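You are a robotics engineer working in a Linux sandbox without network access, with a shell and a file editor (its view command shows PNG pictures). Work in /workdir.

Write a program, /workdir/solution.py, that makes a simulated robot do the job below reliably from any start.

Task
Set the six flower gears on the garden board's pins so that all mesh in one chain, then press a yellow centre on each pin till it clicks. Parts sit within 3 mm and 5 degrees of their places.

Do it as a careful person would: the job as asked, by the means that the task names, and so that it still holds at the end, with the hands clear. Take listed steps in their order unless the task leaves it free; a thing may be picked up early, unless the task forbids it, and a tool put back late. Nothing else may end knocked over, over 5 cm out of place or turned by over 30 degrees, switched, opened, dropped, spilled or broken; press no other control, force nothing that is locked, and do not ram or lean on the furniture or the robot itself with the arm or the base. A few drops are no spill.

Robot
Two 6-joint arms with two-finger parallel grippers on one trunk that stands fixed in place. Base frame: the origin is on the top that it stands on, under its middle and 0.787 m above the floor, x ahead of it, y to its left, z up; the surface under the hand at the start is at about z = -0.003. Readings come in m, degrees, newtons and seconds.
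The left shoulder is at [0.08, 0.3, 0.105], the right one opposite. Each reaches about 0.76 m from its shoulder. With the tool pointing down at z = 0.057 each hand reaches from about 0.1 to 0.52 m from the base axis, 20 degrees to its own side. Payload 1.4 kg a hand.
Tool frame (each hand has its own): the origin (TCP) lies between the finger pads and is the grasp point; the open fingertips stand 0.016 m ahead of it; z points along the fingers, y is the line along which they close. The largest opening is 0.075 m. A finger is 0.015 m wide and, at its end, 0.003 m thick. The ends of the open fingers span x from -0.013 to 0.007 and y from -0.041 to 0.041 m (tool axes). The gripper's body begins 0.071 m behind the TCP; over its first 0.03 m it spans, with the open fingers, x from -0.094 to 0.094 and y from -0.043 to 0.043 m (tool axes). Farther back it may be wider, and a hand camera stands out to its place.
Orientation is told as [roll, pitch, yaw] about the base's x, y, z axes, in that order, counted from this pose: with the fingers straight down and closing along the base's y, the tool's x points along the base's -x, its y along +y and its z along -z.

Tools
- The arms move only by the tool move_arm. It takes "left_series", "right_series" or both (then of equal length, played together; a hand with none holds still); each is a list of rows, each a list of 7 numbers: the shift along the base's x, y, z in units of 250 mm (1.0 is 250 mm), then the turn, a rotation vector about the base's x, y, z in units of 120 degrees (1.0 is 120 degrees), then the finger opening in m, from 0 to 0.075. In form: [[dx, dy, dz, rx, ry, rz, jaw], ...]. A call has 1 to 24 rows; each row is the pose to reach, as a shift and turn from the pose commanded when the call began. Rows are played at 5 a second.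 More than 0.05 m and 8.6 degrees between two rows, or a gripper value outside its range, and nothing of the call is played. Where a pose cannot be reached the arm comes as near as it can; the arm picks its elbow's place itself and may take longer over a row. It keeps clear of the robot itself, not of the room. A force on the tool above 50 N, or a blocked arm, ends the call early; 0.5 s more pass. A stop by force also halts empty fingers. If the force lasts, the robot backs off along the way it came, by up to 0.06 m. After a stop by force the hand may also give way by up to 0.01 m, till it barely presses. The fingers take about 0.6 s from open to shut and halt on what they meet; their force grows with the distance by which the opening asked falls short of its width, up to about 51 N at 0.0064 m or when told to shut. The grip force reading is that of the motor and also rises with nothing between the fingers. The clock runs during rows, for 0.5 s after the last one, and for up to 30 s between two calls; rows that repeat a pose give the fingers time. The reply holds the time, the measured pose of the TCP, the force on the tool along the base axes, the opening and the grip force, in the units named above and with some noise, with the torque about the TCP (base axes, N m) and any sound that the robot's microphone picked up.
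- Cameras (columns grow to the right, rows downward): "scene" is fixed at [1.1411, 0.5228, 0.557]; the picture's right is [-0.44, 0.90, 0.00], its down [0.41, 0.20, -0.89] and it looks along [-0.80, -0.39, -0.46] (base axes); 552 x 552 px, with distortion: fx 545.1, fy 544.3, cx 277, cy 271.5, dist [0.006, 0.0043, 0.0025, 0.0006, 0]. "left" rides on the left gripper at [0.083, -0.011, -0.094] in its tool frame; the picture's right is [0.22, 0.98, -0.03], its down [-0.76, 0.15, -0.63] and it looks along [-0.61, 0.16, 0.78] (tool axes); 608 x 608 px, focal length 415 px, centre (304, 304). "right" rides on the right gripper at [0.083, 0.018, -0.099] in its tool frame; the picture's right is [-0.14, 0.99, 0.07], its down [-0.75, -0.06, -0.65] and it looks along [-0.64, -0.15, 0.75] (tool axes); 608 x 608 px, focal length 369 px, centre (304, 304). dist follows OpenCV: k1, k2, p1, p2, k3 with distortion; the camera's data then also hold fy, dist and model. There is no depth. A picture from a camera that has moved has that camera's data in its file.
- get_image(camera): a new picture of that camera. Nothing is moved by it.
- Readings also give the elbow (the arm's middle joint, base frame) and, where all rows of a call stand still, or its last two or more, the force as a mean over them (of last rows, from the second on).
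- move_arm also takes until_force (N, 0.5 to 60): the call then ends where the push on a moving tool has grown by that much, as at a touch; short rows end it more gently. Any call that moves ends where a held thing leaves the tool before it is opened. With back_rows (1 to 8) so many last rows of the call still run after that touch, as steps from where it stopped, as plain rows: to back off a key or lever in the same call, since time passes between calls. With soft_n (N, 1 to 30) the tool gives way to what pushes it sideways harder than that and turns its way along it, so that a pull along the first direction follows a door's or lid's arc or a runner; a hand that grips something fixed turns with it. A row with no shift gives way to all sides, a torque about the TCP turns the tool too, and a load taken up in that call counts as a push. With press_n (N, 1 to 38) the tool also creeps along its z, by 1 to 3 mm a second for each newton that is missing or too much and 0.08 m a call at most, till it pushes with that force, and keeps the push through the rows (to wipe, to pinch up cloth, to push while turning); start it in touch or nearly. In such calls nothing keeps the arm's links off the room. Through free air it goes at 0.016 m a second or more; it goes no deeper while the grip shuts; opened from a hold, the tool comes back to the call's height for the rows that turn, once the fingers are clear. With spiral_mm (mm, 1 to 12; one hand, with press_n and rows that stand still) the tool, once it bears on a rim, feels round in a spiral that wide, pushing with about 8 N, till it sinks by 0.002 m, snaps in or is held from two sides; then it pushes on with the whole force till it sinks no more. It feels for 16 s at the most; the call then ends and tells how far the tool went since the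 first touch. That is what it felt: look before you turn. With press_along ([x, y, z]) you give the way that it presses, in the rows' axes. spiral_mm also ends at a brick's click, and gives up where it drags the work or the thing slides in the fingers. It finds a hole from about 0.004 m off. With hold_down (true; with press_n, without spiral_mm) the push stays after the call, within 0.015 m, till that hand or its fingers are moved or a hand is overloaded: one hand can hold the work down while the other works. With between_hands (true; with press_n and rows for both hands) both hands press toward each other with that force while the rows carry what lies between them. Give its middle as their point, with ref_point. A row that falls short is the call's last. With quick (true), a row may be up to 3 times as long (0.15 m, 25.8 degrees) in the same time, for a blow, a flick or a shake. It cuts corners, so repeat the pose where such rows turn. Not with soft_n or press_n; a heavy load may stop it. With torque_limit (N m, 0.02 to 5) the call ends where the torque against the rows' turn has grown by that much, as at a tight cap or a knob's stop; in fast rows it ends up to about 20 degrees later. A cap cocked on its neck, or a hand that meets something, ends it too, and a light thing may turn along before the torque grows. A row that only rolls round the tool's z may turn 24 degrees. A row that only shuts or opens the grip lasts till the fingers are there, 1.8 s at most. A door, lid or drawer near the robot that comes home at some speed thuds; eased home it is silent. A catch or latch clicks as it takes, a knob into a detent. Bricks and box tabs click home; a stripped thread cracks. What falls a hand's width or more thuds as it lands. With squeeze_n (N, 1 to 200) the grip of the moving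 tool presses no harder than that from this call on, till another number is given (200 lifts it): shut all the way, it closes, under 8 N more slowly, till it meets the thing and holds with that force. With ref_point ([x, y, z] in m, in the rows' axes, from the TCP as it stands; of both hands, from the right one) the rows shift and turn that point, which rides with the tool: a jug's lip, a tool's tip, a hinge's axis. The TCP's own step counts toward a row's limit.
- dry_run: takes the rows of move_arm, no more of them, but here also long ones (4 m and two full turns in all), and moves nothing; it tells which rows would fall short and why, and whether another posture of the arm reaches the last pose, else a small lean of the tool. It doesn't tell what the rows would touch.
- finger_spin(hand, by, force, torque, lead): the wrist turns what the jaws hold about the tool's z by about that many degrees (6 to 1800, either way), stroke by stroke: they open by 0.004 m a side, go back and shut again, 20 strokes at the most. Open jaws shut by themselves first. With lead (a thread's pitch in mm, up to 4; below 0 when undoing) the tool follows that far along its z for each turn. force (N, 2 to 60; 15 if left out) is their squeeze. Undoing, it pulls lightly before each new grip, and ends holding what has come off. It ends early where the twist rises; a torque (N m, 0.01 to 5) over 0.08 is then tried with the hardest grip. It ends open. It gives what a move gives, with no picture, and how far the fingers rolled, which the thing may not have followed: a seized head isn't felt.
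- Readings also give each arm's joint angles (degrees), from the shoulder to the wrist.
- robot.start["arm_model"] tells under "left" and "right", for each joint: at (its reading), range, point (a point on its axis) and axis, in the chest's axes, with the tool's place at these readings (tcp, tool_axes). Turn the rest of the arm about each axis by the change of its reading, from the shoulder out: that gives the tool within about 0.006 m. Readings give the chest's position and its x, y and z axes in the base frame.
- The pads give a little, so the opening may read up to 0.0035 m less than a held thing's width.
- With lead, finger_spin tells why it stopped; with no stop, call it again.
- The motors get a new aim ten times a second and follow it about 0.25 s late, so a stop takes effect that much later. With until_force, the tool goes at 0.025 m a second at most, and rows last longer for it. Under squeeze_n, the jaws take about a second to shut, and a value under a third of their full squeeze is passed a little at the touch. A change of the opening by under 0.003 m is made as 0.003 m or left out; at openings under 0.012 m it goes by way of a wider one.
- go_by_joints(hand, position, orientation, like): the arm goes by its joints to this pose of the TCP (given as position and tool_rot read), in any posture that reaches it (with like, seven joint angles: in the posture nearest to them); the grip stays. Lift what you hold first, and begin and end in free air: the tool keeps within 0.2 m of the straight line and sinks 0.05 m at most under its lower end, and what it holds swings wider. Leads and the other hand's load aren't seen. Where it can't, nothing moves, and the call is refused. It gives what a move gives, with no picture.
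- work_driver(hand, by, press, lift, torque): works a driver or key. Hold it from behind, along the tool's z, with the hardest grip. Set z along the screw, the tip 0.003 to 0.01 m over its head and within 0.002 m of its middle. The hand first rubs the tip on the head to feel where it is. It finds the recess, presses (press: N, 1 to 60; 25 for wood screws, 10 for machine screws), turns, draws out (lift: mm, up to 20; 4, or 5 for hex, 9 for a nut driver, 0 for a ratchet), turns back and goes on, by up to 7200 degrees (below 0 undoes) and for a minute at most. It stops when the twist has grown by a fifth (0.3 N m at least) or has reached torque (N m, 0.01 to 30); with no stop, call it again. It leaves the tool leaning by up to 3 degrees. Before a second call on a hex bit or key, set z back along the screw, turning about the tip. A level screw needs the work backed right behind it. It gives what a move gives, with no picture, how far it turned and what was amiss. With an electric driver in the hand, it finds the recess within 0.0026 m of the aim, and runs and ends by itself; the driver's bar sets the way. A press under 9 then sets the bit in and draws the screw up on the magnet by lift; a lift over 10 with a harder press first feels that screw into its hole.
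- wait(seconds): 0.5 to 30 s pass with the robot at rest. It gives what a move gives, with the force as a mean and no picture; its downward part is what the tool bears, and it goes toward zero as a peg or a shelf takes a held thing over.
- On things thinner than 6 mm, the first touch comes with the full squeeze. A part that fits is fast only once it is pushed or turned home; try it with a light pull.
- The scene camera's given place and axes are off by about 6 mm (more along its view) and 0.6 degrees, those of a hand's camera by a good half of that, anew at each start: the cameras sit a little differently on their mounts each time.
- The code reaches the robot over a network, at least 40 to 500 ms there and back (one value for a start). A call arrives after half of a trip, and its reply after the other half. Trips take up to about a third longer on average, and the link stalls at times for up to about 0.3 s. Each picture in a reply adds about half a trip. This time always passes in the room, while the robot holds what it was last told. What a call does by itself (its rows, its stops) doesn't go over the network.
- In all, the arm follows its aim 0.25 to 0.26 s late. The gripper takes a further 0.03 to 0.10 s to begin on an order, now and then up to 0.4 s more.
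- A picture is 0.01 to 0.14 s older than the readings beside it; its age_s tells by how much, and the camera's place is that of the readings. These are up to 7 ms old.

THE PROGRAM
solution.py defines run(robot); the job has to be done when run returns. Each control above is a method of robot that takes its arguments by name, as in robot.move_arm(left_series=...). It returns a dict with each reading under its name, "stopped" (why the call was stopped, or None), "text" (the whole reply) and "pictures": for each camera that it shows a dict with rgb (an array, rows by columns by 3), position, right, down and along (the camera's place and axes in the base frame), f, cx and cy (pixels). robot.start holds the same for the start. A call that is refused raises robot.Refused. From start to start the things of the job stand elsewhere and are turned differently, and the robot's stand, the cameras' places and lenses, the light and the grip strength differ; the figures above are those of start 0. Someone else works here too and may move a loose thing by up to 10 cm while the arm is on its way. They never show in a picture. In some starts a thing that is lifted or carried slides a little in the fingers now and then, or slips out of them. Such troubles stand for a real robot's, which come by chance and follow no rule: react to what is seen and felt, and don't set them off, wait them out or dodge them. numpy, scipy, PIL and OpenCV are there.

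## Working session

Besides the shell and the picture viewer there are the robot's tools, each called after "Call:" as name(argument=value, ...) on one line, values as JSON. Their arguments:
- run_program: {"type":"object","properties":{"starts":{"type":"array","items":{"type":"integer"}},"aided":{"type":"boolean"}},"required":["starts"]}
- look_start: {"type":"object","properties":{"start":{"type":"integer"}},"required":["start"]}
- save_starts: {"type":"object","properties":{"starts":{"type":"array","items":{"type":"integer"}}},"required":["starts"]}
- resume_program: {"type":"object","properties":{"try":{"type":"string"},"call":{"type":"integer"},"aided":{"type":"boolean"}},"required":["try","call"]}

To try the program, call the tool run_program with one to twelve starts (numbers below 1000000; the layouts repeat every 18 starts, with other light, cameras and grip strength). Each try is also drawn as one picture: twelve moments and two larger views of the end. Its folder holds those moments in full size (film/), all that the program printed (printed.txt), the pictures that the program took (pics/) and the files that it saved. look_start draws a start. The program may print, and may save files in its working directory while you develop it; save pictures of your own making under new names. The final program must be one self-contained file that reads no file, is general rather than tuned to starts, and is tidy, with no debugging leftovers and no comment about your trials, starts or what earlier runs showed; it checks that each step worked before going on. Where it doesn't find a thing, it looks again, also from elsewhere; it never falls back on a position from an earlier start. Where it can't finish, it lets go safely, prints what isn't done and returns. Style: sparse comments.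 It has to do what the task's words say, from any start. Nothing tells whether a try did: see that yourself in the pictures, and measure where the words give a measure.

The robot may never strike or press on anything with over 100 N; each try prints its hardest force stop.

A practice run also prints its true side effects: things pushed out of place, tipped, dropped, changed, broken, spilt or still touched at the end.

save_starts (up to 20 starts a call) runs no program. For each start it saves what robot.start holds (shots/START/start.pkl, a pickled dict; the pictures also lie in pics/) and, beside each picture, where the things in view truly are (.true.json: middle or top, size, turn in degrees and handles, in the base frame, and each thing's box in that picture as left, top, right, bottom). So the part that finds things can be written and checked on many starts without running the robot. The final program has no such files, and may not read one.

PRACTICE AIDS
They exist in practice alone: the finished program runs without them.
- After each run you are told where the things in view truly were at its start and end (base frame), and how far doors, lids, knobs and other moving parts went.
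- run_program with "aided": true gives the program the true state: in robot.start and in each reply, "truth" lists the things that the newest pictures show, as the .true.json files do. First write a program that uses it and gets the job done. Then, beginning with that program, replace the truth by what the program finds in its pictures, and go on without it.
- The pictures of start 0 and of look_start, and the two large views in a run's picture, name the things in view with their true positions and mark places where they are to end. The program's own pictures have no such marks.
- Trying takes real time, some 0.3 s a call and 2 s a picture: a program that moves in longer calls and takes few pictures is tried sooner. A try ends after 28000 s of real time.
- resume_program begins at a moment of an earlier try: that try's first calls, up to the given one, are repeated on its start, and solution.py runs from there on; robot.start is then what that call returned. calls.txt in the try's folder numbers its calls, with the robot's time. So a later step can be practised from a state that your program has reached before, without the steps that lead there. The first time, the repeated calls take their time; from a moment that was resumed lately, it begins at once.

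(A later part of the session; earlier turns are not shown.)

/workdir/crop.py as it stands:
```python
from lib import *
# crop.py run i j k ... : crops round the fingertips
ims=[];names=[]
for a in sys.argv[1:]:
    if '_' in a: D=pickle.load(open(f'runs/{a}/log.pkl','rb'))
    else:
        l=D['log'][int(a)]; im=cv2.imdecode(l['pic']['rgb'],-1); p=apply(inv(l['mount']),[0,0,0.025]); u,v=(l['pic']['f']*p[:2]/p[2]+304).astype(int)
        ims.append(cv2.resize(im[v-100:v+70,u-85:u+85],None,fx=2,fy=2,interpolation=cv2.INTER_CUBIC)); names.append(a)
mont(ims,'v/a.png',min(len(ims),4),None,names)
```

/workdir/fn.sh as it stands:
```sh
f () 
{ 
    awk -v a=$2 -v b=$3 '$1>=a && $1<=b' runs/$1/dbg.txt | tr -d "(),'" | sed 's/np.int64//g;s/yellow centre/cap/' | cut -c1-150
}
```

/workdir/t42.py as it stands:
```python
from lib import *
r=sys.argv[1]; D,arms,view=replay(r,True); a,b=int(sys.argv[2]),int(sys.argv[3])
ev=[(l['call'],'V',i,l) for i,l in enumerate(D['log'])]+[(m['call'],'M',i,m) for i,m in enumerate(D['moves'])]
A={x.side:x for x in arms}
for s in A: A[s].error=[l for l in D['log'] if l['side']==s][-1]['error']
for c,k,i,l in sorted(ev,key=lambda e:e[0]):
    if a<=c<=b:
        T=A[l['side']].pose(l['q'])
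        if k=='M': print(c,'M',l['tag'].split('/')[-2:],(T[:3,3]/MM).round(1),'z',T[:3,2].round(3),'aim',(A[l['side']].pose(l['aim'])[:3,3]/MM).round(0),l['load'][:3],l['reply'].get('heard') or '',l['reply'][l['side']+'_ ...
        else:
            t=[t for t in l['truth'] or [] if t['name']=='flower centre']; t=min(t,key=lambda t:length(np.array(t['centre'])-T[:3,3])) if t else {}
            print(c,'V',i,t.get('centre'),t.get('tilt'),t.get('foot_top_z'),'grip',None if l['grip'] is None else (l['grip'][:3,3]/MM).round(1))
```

```bash
cd /workdir && . ./fn.sh; f 032_start158 312 430 | grep -E "plan|TROUBLE|see |width|down|OFF|found" | cut -c1-100; python t42.py 032_start158 312 430 | grep " V " | cut -c1-100 | sed -n '1,8p;22,34p'; echo; f 032_start159 290 400 | grep -E "plan|TROUBLE|width|OFF|press|tips" | awk '{ if($3=="press") printf "%s:%s>%s%s ",$1,$4,$8,($5=="snap"?"SNAP":""); else if($3=="tips") printf "t%s ",$4; else printf "\n%s ",$0}' | cut -c1-330
```

```text
314 489 plan cap 0 left 40 0 5 64 2 
316 494 see 117 0 0.68 [-1.8 1.0 2.1] 2.1 0.5 [250]
316 494 plan cap 0 left 45 -30 7 137 2 
318 497 see 118 0 0.89 [2.3 0.6 -0.7] 1.4 0.2 []
320 500 see 119 0 0.83 [11.4 -0.1 -3.2] -1.8 0.5 []
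321 502 down [-1.5 1.5 5.0]
323 504 width 18.2 20.052 [-0.6 1.7 1.6]
328 512 OFF [0.9 2.7 24.7] 0.0 0.5 [1.7 0.0 0.1]
330 515 OFF [-1.3 0.0 14.6] -0.1 0.3 [0.3 -1.0 0.7]
332 517 OFF [4.0 0.2 10.0] -0.2 1.3 [0.3 -0.2 0.7]
334 523 OFF [9.6 2.1 7.6] 0.5 2.3 [1.0 0.1 0.2]
334 523 TROUBLE the cap missed its pin
338 526 OFF [-2.8 0.8 15.2] 0.3 1.0 [0.3 -0.6 -0.4]
340 529 OFF [1.2 -1.8 18.3] -0.3 0.1 [1.1 -0.1 0.4]
342 532 OFF [-0.3 -0.3 15.7] -0.1 0.1 [0.1 -0.3 -0.5]
344 534 OFF [5.3 -0.6 10.1] -0.1 1.5 [-0.3 0.4 1.3]
346 539 TROUBLE the board isnt where it was
350 546 board found 130 11 11
354 556 TROUBLE the cap needs another grip
360 569 found cap [0.87 86]
360 569 TROUBLE no hand can bring the cap to its pin
366 585 found cap [0.8 0]
366 585 plan cap 0 left 40 0 6 59 2 
368 591 see 135 0 0.73 [3.3 0.6 -2.1] -0.3 0.7 [250]
368 591 plan cap 0 left 45 -30 4 144 2 
370 594 see 136 0 0.66 [6.7 2.7 -0.6] -0.9 0.2 []
372 597 see 137 0 0.85 [3.6 -1.1 -1.3] -2.2 0.1 []
373 599 down [-0.3 2.3 3.2]
374 600 down [0.2 1.2 3.5]
376 602 width 18.2 20.052 [-0.0 0.5 1.3]
381 611 OFF [-2.5 2.7 25.2] -0.2 0.7 [1.6 -0.5 0.5]
383 613 OFF [0.4 -0.8 21.6] 0.1 0.4 [-0.2 -0.1 -0.2]
385 616 OFF [3.1 -1.0 9.2] 0.1 1.0 [-1.7 0.3 4.3]
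387 621 OFF [5.8 -0.9 9.5] 0.3 2.0 [0.4 0.0 1.8]
387 621 TROUBLE the cap missed its pin
391 625 OFF [-2.5 -2.1 13.2] 0.1 0.8 [-0.4 0.6 0.1]
393 628 OFF [0.3 -0.1 18.6] -0.2 0.2 [0.9 0.6 0.2]
395 630 OFF [2.1 0.4 9.0] -0.0 0.8 [-1.6 0.4 4.9]
397 636 OFF [6.4 0.5 9.4] 0.6 2.0 [1.7 -0.6 2.2]
397 636 TROUBLE the cap missed its pin
404 651 TROUBLE the cap needs another grip
410 664 found cap [0.85 0 0.31 0]
410 664 plan cap 0 left 40 0 5 64 2 
412 671 see 149 0 0.78 [2.7 -2.2 0.8] 0.8 0.8 [245]
412 671 plan cap 0 left 45 15 5 183 2 
414 674 see 150 0 0.96 [-1.7 1.1 0.0] 0.8 0.0 []
416 677 see 151 0 0.89 [-1.5 0.9 -0.8] -0.0 0.5 []
417 679 down [-1.0 -3.0 2.1]
419 681 width 18.2 20.052 [-0.2 0.1 0.4]
424 690 OFF [-1.4 1.1 22.7] 0.7 0.2 [-0.2 0.5 0.7]
426 692 OFF [1.9 -2.3 18.3] -0.2 0.2 [1.3 0.5 0.4]
428 695 OFF [0.9 -0.7 18.9] 0.0 0.3 [1.3 -1.3 0.8]
430 697 OFF [1.4 -0.2 1.9] 0.0 0.3 [-0.9 0.9 0.9]
316 V 117 [0.583, 0.647, 0.007] 0 [-0.001, 0.016] grip [ 0.9  0.3 20.2]
318 V 118 [0.583, 0.647, 0.007] 0 [-0.001, 0.016] grip [ 0.9  0.3 20.2]
320 V 119 [0.583, 0.647, 0.007] 0 [-0.001, 0.016] grip [ 0.9  0.3 20.2]
325 V 120 [0.582, 0.65, 0.03] 0 [0.021, 0.039] grip [ 6.6  0.  19.8]
328 V 121 [0.549, 0.131, 0.081] 0 [0.073, 0.09] grip [ 6.8  0.7 19.9]
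330 V 122 [0.546, 0.13, 0.071] 0 [0.062, 0.079] grip [ 6.6  1.2 19.8]
332 V 123 [0.551, 0.128, 0.066] 2 [0.057, 0.075] grip [ 6.2  1.1 19.5]
334 V 124 [0.557, 0.127, 0.064] 3 [0.054, 0.073] grip [ 6.5  1.6 19.7]
378 V 138 [0.582, 0.646, 0.021] 1 [0.013, 0.03] grip [ 6.8  0.  19.3]
381 V 139 [0.546, 0.133, 0.082] 3 [0.073, 0.091] grip [ 6.8  0.8 19.3]
383 V 140 [0.547, 0.128, 0.078] 4 [0.069, 0.088] grip [ 6.6  1.3 19.2]
385 V 141 [0.549, 0.127, 0.066] 5 [0.056, 0.076] grip [ 6.7  1.3 19.2]
387 V 142 [0.552, 0.127, 0.066] 6 [0.056, 0.076] grip [ 6.5  1.5 19.1]
391 V 143 [0.544, 0.128, 0.07] 3 [0.061, 0.08] grip [ 6.6  1.4 19.2]
393 V 144 [0.548, 0.129, 0.075] 4 [0.066, 0.085] grip [ 6.6  1.4 19.2]
395 V 145 [0.549, 0.129, 0.066] 5 [0.056, 0.076] grip [ 6.6  1.  19.1]
397 V 146 [0.553, 0.128, 0.066] 6 [0.056, 0.076] grip [ 6.6  1.4 19.1]
407 V 147 [0.589, 0.647, 0.007] 0 [-0.001, 0.016] grip [ 6.7  1.3 19.2]
410 V 148 [0.589, 0.647, 0.007] 0 [-0.001, 0.016] grip [ 6.7  1.3 19.2]
412 V 149 [0.589, 0.647, 0.007] 0 [-0.001, 0.016] grip [ 6.7  1.3 19.2]
414 V 150 [0.589, 0.647, 0.007] 0 [-0.001, 0.016] grip [ 6.7  1.3 19.2]


290 497 plan cap 0 left 15 0 4 36 2  
292 500 plan cap 0 left 5 0 13 13 2  
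300 513 width 18.4 19.923 [-0.4 0.7 -1.5] 
304 519 OFF [-4.4 1.9 27.7] 0.1 0.2 [-1.8 0.5 0.2] 
306 522 OFF [-0.5 -0.4 19.3] -0.1 0.3 [0.0 0.1 0.8] 
308 525 OFF [-0.7 0.4 3.7] -0.0 0.2 [1.5 0.5 5.6] 309:10>11.4] 310:18>18.1] 311:26>23.9] 312:34>29.3] t0.942 t1.127 t2.014 t3.814 t3.814 t3.814 t3.814 319:10>8.9] 320:18>15.6] 321:26>22.3] 322:34>29.2] 323:42>36.3] t2.151 t4.326 t4.326 t4.326 t4.326 t4.326 t4.326 
327 558 TROUBLE the cap didnt click 
331 561 OFF [1.6 -1.4 26.8] -0.1 0.1 [-1.5 0.8 0.1] 
333 564 OFF [-1.5 -0.2 12.6] -0.1 0.7 [2.2 0.2 -0.2] 
335 567 OFF [-0.9 -0.2 14.4] 0.0 0.3 [1.8 -0.2 0.4] 
337 569 OFF [0.0 -0.1 2.8] 0.0 0.3 [3.1 1.0 3.3] 338:10>10.6] 339:18>17.3] 340:26>23.5] 341:34>29.8] t0.406 t1.08 t3.677 t3.677 t3.677 t3.677 t3.677 347:10>10.5] 348:18>15.7] 349:26>22.3] 350:34>28.5] 351:42>36.5] t0.197 t4.097 t4.097 t4.097 t4.097 t4.097 t4.097 
355 601 TROUBLE the cap didnt click 
361 614 TROUBLE the cap needs another grip 
367 626 plan cap 0 left 10 0 4 31 2  
376 643 width 18.8 19.923 [-0.3 0.7 -0.8] 
380 649 OFF [-1.3 2.4 20.9] 0.8 0.7 [1.8 -0.2 -0.3] 
382 652 OFF [-0.2 -0.7 15.9] -0.0 0.4 [0.7 -0.6 -0.2] 
384 654 OFF [-0.5 -0.0 3.5] 0.0 0.4 [3.1 -0.5 3.9] 385:10>9.2] 386:18>18.5] 387:26>22.6]SNAP 
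390 666 plan cap 86 left 0 26 13 44 2 DETOUR 0 [0.36 0.219 0.017] 
397 677 width 18.8 19.923 [-1.0 0.4 -0.3] 
```

```bash
cd /workdir && python t42.py 032_start159 305 388 | grep -E "press|glide| V " | awk '$1<326 || $1>382' | sed "s/\[//g;s/\]//g;s/'//g;s/  */ /g" | cut -c1-130; python crop.py 032_start158 118 119 121 151 032_start159 $(python t42.py 032_start159 305 388 | awk '($1==308||$1==331||$1==337||$1==384)&&$2=="V"{printf "%s ",$3}')
```

```text
306 V 107 0.479, 0.265, 0.068 0 0.059, 0.077 grip -1.5 0.4 17.5
307 M lower, glide 476.3 264.4 61. z 0.09 -0.01 -1. aim 477. 265. 53. 1.5 0.5 5.6 0.0184
308 V 108 0.479, 0.266, 0.052 0 0.043, 0.061 grip -1.5 0.4 17.5
309 M click, press 476. 264.2 60.3 z 0.09 -0.01 -1. aim 472. 264. 30. 0.6 0.3 11.4 0.0184
310 M click, press 476.2 264.3 58.8 z 0.09 -0.01 -1. aim 467. 265. 9. 0.3 0.4 18.1 0.0182
311 M click, press 476. 264. 54.7 z 0.08 -0.01 -1. aim 461. 265. -12. -1.5 -0.8 23.9 0.0178
312 M click, press 474. 264.7 48.5 z 0.06 -0.01 -1. aim 453. 265. -33. 0.6 -0.3 29.3 0.0178
313 M click, press 476. 264.9 57.5 z 0.08 -0.01 -1. aim 476. 264. 55. 0.4 0.4 2.3 0.0178
319 M click, press 474.9 264.8 59.6 z 0.08 -0.01 -1. aim 472. 264. 34. -0.6 0.1 8.9 0.018
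320 M click, press 474.6 264.3 58.7 z 0.08 -0.01 -1. aim 467. 265. 13. -1.7 -0.4 15.6 0.018
321 M click, press 474.7 264.4 54.6 z 0.07 -0.01 -1. aim 461. 265. -8. -1. 0.7 22.3 0.0178
322 M click, press 472.8 264.7 48.6 z 0.05 -0.01 -1. aim 454. 265. -29. -0.6 0.3 29.2 0.0176
323 M click, press 472.3 264.3 47.7 z 0.05 -0.01 -1. aim 446. 266. -49. -1.6 -0.4 36.3 0.0176
324 M click, press 474.5 264.6 58.6 z 0.07 -0.01 -1. aim 476. 264. 58. -1.4 0.4 0.6 0.0176
383 M lower, glide 476.3 265.2 62.4 z 0.17 -0.03 -0.98 aim 477. 264. 57. 3.1 -0.5 3.9 0.0188
384 V 120 0.479, 0.265, 0.052 0 0.044, 0.061 grip 0.1 -0. 18.8
385 M click, press 476.2 265. 61.2 z 0.17 -0.03 -0.98 aim 466. 266. 32. 0. 0.4 9.2 0.0188
386 M click, press 475.8 265.2 60.2 z 0.17 -0.03 -0.99 aim 456. 267. 11. -0.1 0.2 18.5 0.0188
387 M click, press 474.6 265.3 54.2 z 0.15 -0.03 -0.99 aim 446. 268. -9. -0.2 0.2 22.6 snap 0.0188
388 M click, press 476. 265.1 57. z 0.16 -0.03 -0.99 aim 475. 265. 56. -0.4 0.2 0.3 0.0188
```

View /workdir/v/a.png

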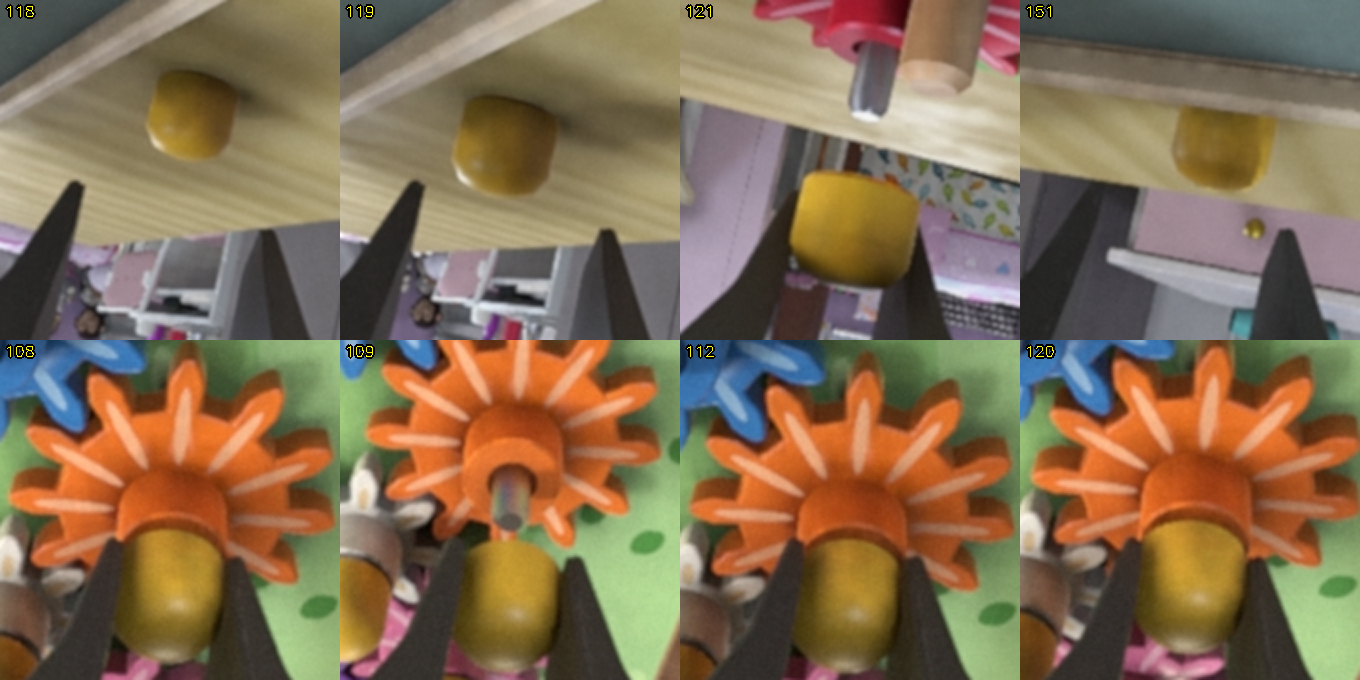

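```bash
cd /workdir && wc -l src/*.py && cat build.sh && cat src/job.py
```

```text
   232 src/arm.py
   347 src/board.py
     2 src/drops.py
   471 src/job.py
   196 src/kin.py
    51 src/log.py
     2 src/low.py
   307 src/parts.py
    46 src/probe1.py
    51 src/probe2.py
    24 src/probe3.py
    13 src/probe4.py
    16 src/probe5.py
    25 src/probe6.py
    38 src/probe_base.py
   399 src/room.py
   143 src/view.py
  2363 total
#!/bin/bash
# build.sh dev [extra] : with logging ; build.sh final : clean
cd /workdir
F="src/kin.py src/view.py src/board.py src/parts.py src/arm.py src/room.py src/job.py"
if [ "$1" = final ]; then cat $F | grep -vE '^\s*dbg[(.]' > solution.py; else cat $F $2 src/log.py > solution.py; fi
python -m py_compile solution.py && wc -l solution.py


# ---------------------------------------------------------------- the job

PAD, FINGERTIPS = np.array([-1.5, 0, 11]) * MM, np.array([[-7, 0, 16.5], [5.3, 0, 16.1]]) * MM
OVER_PINS = 14 * MM
PRESS_FORCES = (10, 18, 26, 34, 42)
ATTEMPTS = 12


def hold_on(part, yaw, lean):
    """The tool's pose on a part, in the part's frame."""
    axes = tool_axes(yaw, lean)
    return frame(axes, flat3(-axes @ PAD, part.grip_floor + part.tip_gap - (FINGERTIPS @ axes[2]).min()))


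def before(arm, pose, distance):
    """Where the tool waits to go to pose: back along the fingers or, near the arm's foot, over it."""
    back = pose @ frame(None, -UP * distance)
    return raised(pose, distance) if arm.posture(back) is None else back


def persist(step, attempts, tidy=lambda: None):
    for _ in range(attempts):
        try:
            step()
            return True
        except (Trouble, ValueError, cv2.error) as trouble:
            print(f"Setback: {trouble}.")
            dbg('TROUBLE', trouble if isinstance(trouble, Trouble) else traceback.format_exc())
        with suppress(Trouble):
            tidy()
    return False


class Job:
    def __init__(self, robot):
        self.arms = [Arm(robot, "left"), Arm(robot, "right")]
        self.room = Room(self.arms)
        self.gears, self.caps = {}, {}
        self.load = None

    # planning

    def target(self, item, pin):
        """The poses in which item may sit at that pin, and what the hand must keep clear of there."""
        part, board, step, phase = item.part, self.room.board, 15.0, 0.0
        if isinstance(part, Gear) and pin > 0:
            neighbour, line, step = self.gears[pin - 1], bearing(board.pins[pin] - board.pins[pin - 1]), part.step / RAD
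            phase = line + 180 + step * (0.5 - (bearing(neighbour.seat[:, 0]) - line) * RAD / neighbour.part.step)
        gear = self.gears.get(pin)
        solids = self.room.solids([item, gear]) + (part_solids(gear.part, board.pose @ gear.seat)[::2] if gear else [])
        poses = [board.pose @ frame(spin(phase + a), board.pins[pin] + UP * part.seat_height)
                 for a in np.arange(0, 359, step)]
        return Record(poses=poses, solids=solids, final=True, tip=0)

    def detours(self, item, pin):
        """Targets on the way to the pin: they tip a fallen centre up, or bring a part to a handier place."""
        part, solids = item.part, self.room.solids([item])
        end = item.pose[:3, 3] if part.turn else apply(self.room.board.pose, self.room.board.pins[pin])
        foot = min((arm.chain.foot for arm in self.arms), key=lambda foot: length(foot - end))
        spots = sorted(self.room.free_spots(item),
                       key=lambda s: abs(length(s - foot) - 0.27) + 2 * (s[2] - self.room.table))
        for tip, spot in product((RIGHTING[part.turn], 0) if part.turn else (0,), spots):
            if (length(spot - foot) < 0.42) if tip else (length(spot - item.pose[:3, 3]) > 0.02 or part.lying):
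                yaws = (-90, 90, -70, 70, -110, 110) if part.turn else range(0, 360, 30)
                tipped = part.resting(part.turn - tip) @ inv(part.body) if tip else frame()
                poses = [frame(spin(bearing(spot - foot) + yaw), spot) @ tipped for yaw in yaws]
                yield Record(poses=poses, solids=solids, final=False, tip=tip)

    def spare_room(self, arm, pose, hold, part, solids, margin):
        """The arm's clearance with that hold on a part at pose; minus one where it can't reach it and lift it."""
        goal = pose @ hold
        outward = 3.5 * MM * margin * unit(goal[:3, 3] - arm.chain.foot)
        q = arm.posture(frame(None, UP * self.lift(pose) + outward) @ goal, margin=margin)
        q = None if q is None else arm.posture(goal, q, margin)
        return -1 if q is None else clearance(arm.balls(q, gripper_balls(part.opening, arm.mount)), solids)

    def best_end(self, arm, part, hold, target, margin):
        """The cost and the pose of the best way to set a part, held so, on target."""
        def aside(pose):
            goal = pose @ hold
            return abs(wrap(bearing(goal[:, 1]) - 90 - bearing(goal[:3, 3] - arm.chain.foot)))

        # An upside-down centre can be tipped either way about the line along which the fingers close.
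        facings = [frame(spin(side - bearing(hold[:, 1]))) for side in (90, -90)] if part.turn == 180 else [frame()]
        best = math.inf, None
        for pose in sorted((pose @ facing for pose in target.poses for facing in facings), key=aside):
            if aside(pose) < 115 and 0.2 * aside(pose) < best[0]:
                spare = self.spare_room(arm, pose, hold, part, target.solids, margin)
                if spare > (0.7 * margin if target.final else -1) * MM:
                    cost = 0.2 * aside(pose) + 3 * max(8 - spare / MM, 0)
                    if target.final and isinstance(part, Cap):
                        cost -= 5 * min(arm.room_at_foot(arm.pressing(pose @ hold, 34)) + FOOT_SLACK, 0) / MM
                    best = min(best, (cost, pose), key=lambda option: option[0])
        return best

    def holds(self, item, margin):
        """The ways in which a hand can pick item up, cheapest first."""
        part, found = item.part, []
        solids = self.room.solids([item]) + part_solids(part, item.pose)[2:]
        for arm, lean in product(self.arms, range(-40 if part.turn else 0, 50, 5)):
            way, own = item.pose[:3, 3] - arm.chain.foot, bearing(item.pose[:, 0])
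            yaws = [line + turn for line in ([own] if part.lying else item.walls) for turn in (0, 180)]
            yaws += [] if part.lying else list(bearing(way) + np.arange(-90, 91, 15))
            for yaw in yaws if length(way) < 0.72 else ():
                hold = hold_on(part, yaw - own, lean)
                spare = self.spare_room(arm, item.pose, hold, part, solids, margin)
                if spare > (margin - 2) * MM:
                    cost = abs(lean) + 0.15 * abs(wrap(yaw - bearing(way))) + 20 * length(way)
                    cost += 3 * max(8 - spare / MM, 0) + item.hindrance(yaw, lean)
                    cost += part.crank * max(abs(wrap(yaw - own)) - 140, 0) * (0.1 + lean / 50)
                    found.append(Record(arm=arm, hold=hold, yaw=yaw, lean=lean, cost=cost))
                    dbg.note(Record(log=vars(found[-1])), text=(arm.side, lean, round(wrap(yaw - bearing(way))), round(spare / MM)))
        return sorted(found, key=lambda h: h.cost)

    def plan(self, item, targets, margin):
        """The hold that best serves both to pick item up and to set it on the first possible target, or None."""
        holds = self.holds(item, margin)
        bearable = math.inf if item.put_down else 35 + min((item.hindrance(h.yaw, h.lean) for h in holds), default=0)
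        for target in targets:
            best, lowest = None, math.inf
            for h in holds:
                if h.cost < lowest and not (target.final and item.hindrance(h.yaw, h.lean) > bearable):
                    cost, end = self.best_end(h.arm, item.part, h.hold, target, margin)
                    if h.cost + cost < lowest and h.arm.posture(before(h.arm, item.pose @ h.hold, 50 * MM)) is not None:
                        best, lowest = Record(**vars(h), item=item, end=end, final=target.final), h.cost + cost
            if best:
                dbg('plan', item.part.name, item.part.turn, best.text, round(lowest), margin, '' if target.final else ('DETOUR', target.tip, best.end[:3, 3].round(3).tolist()))
                return best
        return None

    def best_plan(self, kind, pin):
        items = self.choices(kind, pin)
        for direct, margin, item in product((True, False), (2, 0), items):
            if not (direct and item.part.turn):
                plan = self.plan(item, [self.target(item, pin)] if direct else self.detours(item, pin), margin)
                if plan:
                    return plan
        items[0].lose(items[0].pose[:3, 3])
        raise Trouble(f"no hand can bring the {kind.name} to its pin")

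    def lift(self, pose):
        """How far a part at pose has to go straight up."""
        board = self.room.board
        over_pins = board.pose[2, 3] + board.pin_height + OVER_PINS - pose[2, 3]
        return over_pins if board.beyond(pose[:3, 3]) < 0 else 25 * MM

    def choices(self, kind, pin):
        """The loose items of that kind, led by the one that leaves the handiest ones for the later pins."""
        loose = [item for item in self.room.items if item.kind is kind and item.seat is None]
        lost = [item for item in loose if item.pose is None]
        unsought = [item for item in lost if not item.sought]
        if unsought or lost == loose:
            self.room.seek(unsought or lost)
        open_pins = [pin] + [p for p in self.gears if p != pin and p not in self.caps]
        pins = apply(self.room.board.pose, self.room.board.pins[open_pins])

        def strain(order):
            return sum(min(length(item.pose[:3, 3] - arm.chain.foot) ** 4 + length(place - arm.chain.foot) ** 4
                           for arm in self.arms) for item, place in zip(order, pins))

        return min(permutations(item for item in loose if item.pose is not None), key=strain)

    # looking

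    def see_item(self, arm, item, reaches):
        part, whole = item.part, arm.look()
        view = self.room.singled_out(whole, item)
        for reach in reaches:
            loose = reach > 0.01
            guess = Guess(view, item.pose, (reach, reach, 5 * MM), part.rocking if loose else 0.03)
            match = part.locate(view, guess, loose)
            dbg('see', view.number, match and (match.part.turn, round(match.quality, 2), ((match.pose - item.pose)[:3, 3] / MM).round(1).tolist(), round((match.pose[2, 3] - self.room.table) / MM, 1), round(slant(match.pose), 1), part.walls(whole, match.pose)))
            if match and match.quality > part.fair - 0.1 * (reach < 0.02) and match.seen > 0.35:
                height, give = item.pose[2, 3], 3 * MM if part.turn else 15 * MM
                pose = view.between(match.pose, max(height - give, self.room.table - 3 * MM), height + give)
                item.pose = pose if isinstance(part, Gear) and slant(pose) > 3 else levelled(pose, part.height / 2)
                item.part, item.walls = match.part, match.part.walls(whole, pose) if loose else item.walls
                dbg.note(view, part=item.part.name, in_camera=inv(view.pose) @ match.pose)
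                return
        self.room.mirages.append(item.pose)
        item.lose(item.pose[:3, 3])
        raise Trouble(f"the {part.name} isn't where it was")

    def see_grip(self, arm, view):
        """Updates how the held part lies in the fingers, where it shows well enough."""
        part, tool = arm.held, arm.pose()
        if not arm.grips(part):
            raise Trouble(f"the {part.name} isn't held any more")
        pose = tool @ arm.grip
        view, best = self.room.screened(view, pose), Record(quality=0, pose=pose)
        across = unit(np.cross(tool[:3, 1], (pose - view.pose)[:3, 3]))
        axes = np.c_[across, tool[:3, 1], np.cross(across, tool[:3, 1])]
        # A centre's outline between the fingers tells neither its distance nor its tilt.
        free = 1 if isinstance(part, Gear) else 0.02
        near = (3, 0.5, 2 * free), (0.02, 0.04, 0.02), 0.45
        far = (12, 0.5, 6 * free), (0.05, 0.3 * free, 0.05), 0.55
        for reach, tilt, enough in (near, far):
            guess = Guess(view, pose, np.array(reach) * MM, free * np.array(tilt), axes)
            match = part.locate(view, guess, reach[2] > 2)
            dbg('grip', view.number, match and (round(match.quality, 2), ((inv(tool) @ match.pose - arm.grip)[:3, 3] / MM).round(1).tolist(), round((inv(tool) @ match.pose)[1, 3] / MM, 2), round(slant(inv(tool @ arm.grip) @ match.pose), 1)), arm.width / MM)
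            if match and match.quality > max(enough, best.quality + 0.05):
                best = match
            if best.quality > 0.65:
                break
        dbg.note(view, part=arm.held.name, in_camera=inv(view.pose) @ best.pose)
        arm.grip = inv(tool) @ best.pose

    def see_on_pin(self, view, gear):
        """The pose of a seated gear as this view has it, or None."""
        pose = self.room.board.pose @ gear.seat
        match = gear.part.locate(self.room.screened(view, pose), Guess(view, pose, (8 * MM, 8 * MM, 3 * MM), 0.03))
        return match.pose if match and match.quality > 0.45 else None

    def see_board(self, arm, view):
        """The board's pose as this view has it."""
        board, view = self.room.board, copy(view)
        guess = inv(board.pose) @ view.pose
        view.hide(arm.held_hulls())
        nearest = sorted(self.gears.values(), key=lambda gear: length((board.pose @ gear.seat - arm.pose())[:2, 3]))[:2]
        gears = [(gear, pose) for gear in nearest for pose in [self.see_on_pin(view, gear)] if pose is not None]
        view.hide([apply(inv(guess) @ i.seat, h) for i in self.room.items if i.seat is not None
                   for h in i.part.hulls()])
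        hints = [(gear.seat[:3, 3], (inv(view.pose) @ pose)[:3, 3]) for gear, pose in gears]
        sight = board.locate(view, guess, hints=hints)
        seen, support = view.pose @ inv(sight.camera), len(sight.seen) + (np.bincount(sight.edges[1]) > 12).sum()
        dbg('board', len(sight.seen), len(sight.uv), (board_doubt(sight)[:3] / MM).round(2).tolist(), ((guess - sight.camera)[:3, 3] / MM).round(1).tolist(), round(slant(seen), 1), [(((inv(seen @ g.seat) @ p)[:3, 3] / MM).round(1).tolist(), round(bearing((inv(seen @ g.seat) @ p)[:, 0]), 1)) for g, p in gears])
        for gear, pose in gears:
            off = inv(seen @ gear.seat) @ pose
            if length(off[:3, 3]) < 3 * MM:
                gear.seat, support = gear.seat @ frame(spin(bearing(off[:, 0]))), support + 3
        as_expected = length((guess - sight.camera)[:3, 3]) < 9 * MM and slant(seen) < 2
        board.lost = support < max(2 if as_expected else 5, 0.5 * len(sight.uv))
        if board.lost:
            raise Trouble("the board isn't where it was")
        dbg.note(view, camera=sight.camera)
        board.place(sight)
        return seen

    def see_way(self, arm, seat):
        """The tool's pose that puts the held part in seat, and the part's present pose as from that seat."""
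        view = arm.look()
        self.see_grip(arm, view)
        dbg.note(view, seat=seat)
        place = self.see_board(arm, view) @ seat
        off = inv(place) @ arm.pose() @ arm.grip
        dbg('OFF', (off[:3, 3] / MM).round(1).tolist(), round(bearing(off[:, 0]), 1), round(slant(off), 1), arm.load[:3].tolist())
        return place @ inv(arm.grip), off

    def see_seated(self, arm, item):
        place, off = self.room.board.pose @ item.seat, None
        for roll in (None, 0, 80, -80):
            view = arm.look() if roll is None else self.room.peer(arm, place[:3, 3], roll, 0.22)
            if view:
                place, pose = self.see_board(arm, view) @ item.seat, self.see_on_pin(view, item)
                off = None if pose is None else inv(place) @ pose
                dbg.note(view, seat=item.seat, part=item.part.name, in_camera=None if pose is None else inv(view.pose) @ pose, released=True)
                dbg('SEATED', view.number, off is not None and ((off[:3, 3] / MM).round(1).tolist(), round(bearing(off[:, 0]), 1), round(slant(off), 1)))
            if off is not None:
                break
        if off is None or length(off[:2, 3]) > 4 * MM or off[2, 3] > 3 * MM or slant(off) > 4:
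            item.lose(place[:3, 3])
            raise Trouble(f"the {item.part.name} doesn't sit on its pin")
        item.seat = item.seat @ frame(spin(bearing(off[:, 0])))

    # handling

    def approach(self, kind, pin):
        """Chooses an item for the pin and brings a hand before it; gives the plan."""
        for look in range(5):
            plan = self.best_plan(kind, pin)
            arm, item, was = plan.arm, plan.item, copy(plan.item)
            arm.jaw = kind.opening
            self.room.go(arm, arm.reach(before(arm, item.pose @ plan.hold, 50 * MM)))
            self.see_item(arm, item, (16 * MM, 45 * MM))
            change = inv(was.pose) @ item.pose
            if item.part is was.part and length(change[:2, 3]) < 12 * MM and length(rotvec(change[:3, :3])) < 15 * RAD:
                item.walls += [old for old in was.walls
                               if look and all(abs(wrap(old - new)) > 45 for new in item.walls)]
                if item.hindrance(plan.yaw, plan.lean) < was.hindrance(plan.yaw, plan.lean) + 20 or look > 2:
                    return plan
        raise Trouble(f"the {kind.name} doesn't lie still")

    def pick(self, plan):
        arm, item, part = plan.arm, plan.item, plan.item.part
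        arm.settle(before(arm, item.pose @ plan.hold, 22 * MM))
        self.see_item(arm, item, (5 * MM,))
        goal, idle = item.pose @ plan.hold, arm.push
        arm.glide(goal)
        for _ in range(2):
            if (arm.pose() - goal)[2, 3] > 1.5 * MM and arm.push < idle + 7:
                dbg('down', ((arm.pose() - goal)[:3, 3] / MM).round(1).tolist())
                arm.play([arm.aim + 0.65 * (arm.reach(goal) - arm.q)])
        short = (arm.pose() - goal)[2, 3]
        if short > (4 + len(item.failed_yaws)) * MM:
            item.failed_yaws.append(plan.yaw)
            raise Trouble(f"something beside the {part.name} is in the fingers' way")
        if arm.push > idle + 2.5:
            arm.play([arm.q])
        arm.set_jaw(0)
        dbg('width', arm.width / MM, part.grip_width / MM, ((arm.pose() - goal)[:3, 3] / MM).round(1).tolist())
        if not arm.grips(part):
            item.failed_yaws.append(plan.yaw)
            raise Trouble(f"the {part.name} wasn't gripped")
        self.load = Record(arm=arm, item=item, home=item.pose, tries=0)
        if isinstance(part, Gear) and slant(item.pose) < 1 and self.room.board.beyond(item.pose[:3, 3]) > 0:
            self.room.vacated.append(item.pose[:3, 3])
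        arm.held, arm.grip, item.pose = part, inv(arm.pose()) @ item.pose, None
        arm.grip[1, 3] = 0
        self.hoist(arm, raised(goal, self.lift(self.load.home)))
        self.see_grip(arm, arm.look())

    def lower(self, arm, seat):
        """Carries the held part over its pin, lines it up and lowers it into seat."""
        board, part = self.room.board, arm.held
        rise = board.pin_height - seat[2, 3]
        self.room.go(arm, arm.reach(raised(board.pose @ seat @ inv(arm.grip), rise + OVER_PINS)))
        goal, off = self.see_way(arm, seat)
        for _ in range(5):
            arm.settle(raised(goal, rise + 5 * MM))
            goal, off = self.see_way(arm, seat)
            if length(off[:2, 3]) < 1.5 * MM:
                break
        arm.clicked = False
        entered = raised(goal, rise - 13 * MM)
        arm.glide(entered, 4 * MM)
        goal, off = self.see_way(arm, seat)
        if off[2, 3] > rise - 4 * MM:
            arm.play([arm.reach(frame(None, way * r * MM) @ entered) + arm.trim
                      for r in (3, 5, 7, 0) for way in circle(6)])
            goal, off = self.see_way(arm, seat)
            if off[2, 3] > rise - 4 * MM:
                raise Trouble(f"the {part.name} missed its pin")
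        for twist in (0, 0.25, 0.5) if isinstance(part, Gear) else ():
            for turn in dict.fromkeys((twist, -twist, 0)):
                turned = goal @ arm.grip @ frame(rot(UP * turn * part.step)) @ inv(arm.grip)
                arm.glide(raised(turned, -(5 + 8 * twist) * MM), 4 * MM)
            goal, off = self.see_way(arm, seat)
            if off[2, 3] < 2.5 * MM:
                break
        if isinstance(part, Gear) and off[2, 3] > 5 * MM:
            raise Trouble(f"the {part.name} doesn't go down its pin")
        return frame(goal[:3, :3], flat3(arm.pose()[:3, 3], goal[2, 3]))

    def click(self, arm, place):
        for forces in (PRESS_FORCES[:-1], PRESS_FORCES):
            for force in forces:
                if not arm.clicked:
                    arm.press(place, force)
                    dbg('press', force, arm.reply.get('heard'), arm.load[:3].tolist())
            arm.press(place, 1)
            if arm.clicked:
                return
            place = self.regrip(arm, place)
        raise Trouble("the yellow centre didn't click")

    def regrip(self, arm, place):
        """Lets a centre settle square on its pin and takes it again with the fingertips clear of the hub below."""
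        seat = place @ arm.grip
        arm.set_jaw(arm.width + 6 * MM)
        for lead in range(2, 15, 2):
            dbg('tips', (apply(arm.pose(), FINGERTIPS)[:, 2].min() - seat[2, 3]) / MM)
            if apply(arm.pose(), FINGERTIPS)[:, 2].min() < seat[2, 3] + 3 * MM:
                arm.play([arm.reach(raised(place, lead * MM))] * 2)
        arm.set_jaw(0)
        place = raised(place, (arm.pose() - place)[2, 3] - MM)
        arm.grip = inv(place) @ seat
        return place

    def release(self, arm):
        arm.set_jaw(arm.held.opening)
        arm.held = self.load = None

    def hoist(self, arm, goal):
        arm.glide(goal)
        if arm.held and (goal - arm.pose())[2, 3] > 18 * MM:
            item = self.load.item
            item.lose((arm.pose() @ arm.grip)[:3, 3])
            self.release(arm)
            raise Trouble(f"the {item.part.name} is stuck")

    def withdraw(self, arm):
        """Lifts the hand, and what it holds, straight up and clear of the pins."""
        lowest = arm.pose() @ (arm.grip if arm.held else frame(None, FINGERTIPS[0]))
        if lowest[2, 3] < 0.09 and self.lift(lowest) > 0:
            self.hoist(arm, raised(arm.pose(), self.lift(lowest)))

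    def set_down(self, pose):
        arm, item = self.load.arm, self.load.item
        goal = pose @ inv(arm.grip)
        self.room.go(arm, arm.reach(raised(goal, self.lift(pose))))
        arm.glide(raised(goal, -3 * MM), 4 * MM)
        self.release(arm)
        item.lose(pose[:3, 3], put_down=True)
        self.withdraw(arm)

    def recover(self):
        for arm in self.arms:
            if arm.held:
                arm.set_jaw(0)
                if not arm.grips(arm.held):
                    print(f"The {arm.held.name} has slipped out of the fingers.")
                    self.load.item.lose(flat3(arm.pose()[:3, 3], self.room.table))
                    self.release(arm)
            elif arm.jaw == 0:
                arm.set_jaw(max(arm.width, 0.02) + 12 * MM)
            self.withdraw(arm)

    def mount(self, part, pin):
        room, done = self.room, self.gears if isinstance(part, Gear) else self.caps
        if room.board.lost:
            room.seek_board()
        for _ in range(0 if self.load else 4):
            plan = self.approach(part, pin)
            self.pick(plan)
            if plan.final:
                break
            self.set_down(plan.end)
        if not self.load:
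            raise Trouble(f"the {part.name} still doesn't lie ready for its pin")
        arm, item = self.load.arm, self.load.item
        end = self.best_end(arm, part, inv(arm.grip), self.target(item, pin), -2)[1]
        self.load.tries += 1
        if end is None or item.part.turn or self.load.tries > 2:
            self.set_down(self.load.home)
            raise Trouble(f"the {part.name} needs another grip")
        seat = inv(room.board.pose) @ end
        place = self.lower(arm, seat)
        if isinstance(part, Cap):
            self.click(arm, place)
        else:
            arm.press(place, 1)
        self.release(arm)
        item.seat = seat
        try:
            self.withdraw(arm)
            if isinstance(part, Gear):
                self.see_seated(arm, item)
        except Trouble:
            if item.seat is None:
                raise
        dbg.done(item)
        done[pin] = item

    def work(self):
        room = self.room
        if not persist(room.survey, 3):
            return
        if all(persist(lambda: self.mount(gear, pin), ATTEMPTS, self.recover) for pin, gear in enumerate(room.gears)):
            for pin in 2 * list(self.gears):
                if pin not in self.caps:
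                    persist(lambda: self.mount(room.cap, pin), ATTEMPTS // 2, self.recover)

    def finish(self):
        if self.load and not persist(lambda: self.set_down(self.load.home), 1):
            self.release(self.load.arm)
        for arm in self.arms:
            persist(lambda: self.room.park(arm), 2, self.recover)
        for name, done in (("gears", self.gears), ("centres", self.caps)):
            if len(done) < len(GEARS):
                print(f"Not done: {len(GEARS) - len(done)} of the {name} are not on their pins.")


def run(robot):
    job = Job(robot)
    dbg.job = job
    try:
        job.work()
    finally:
        job.finish()
```

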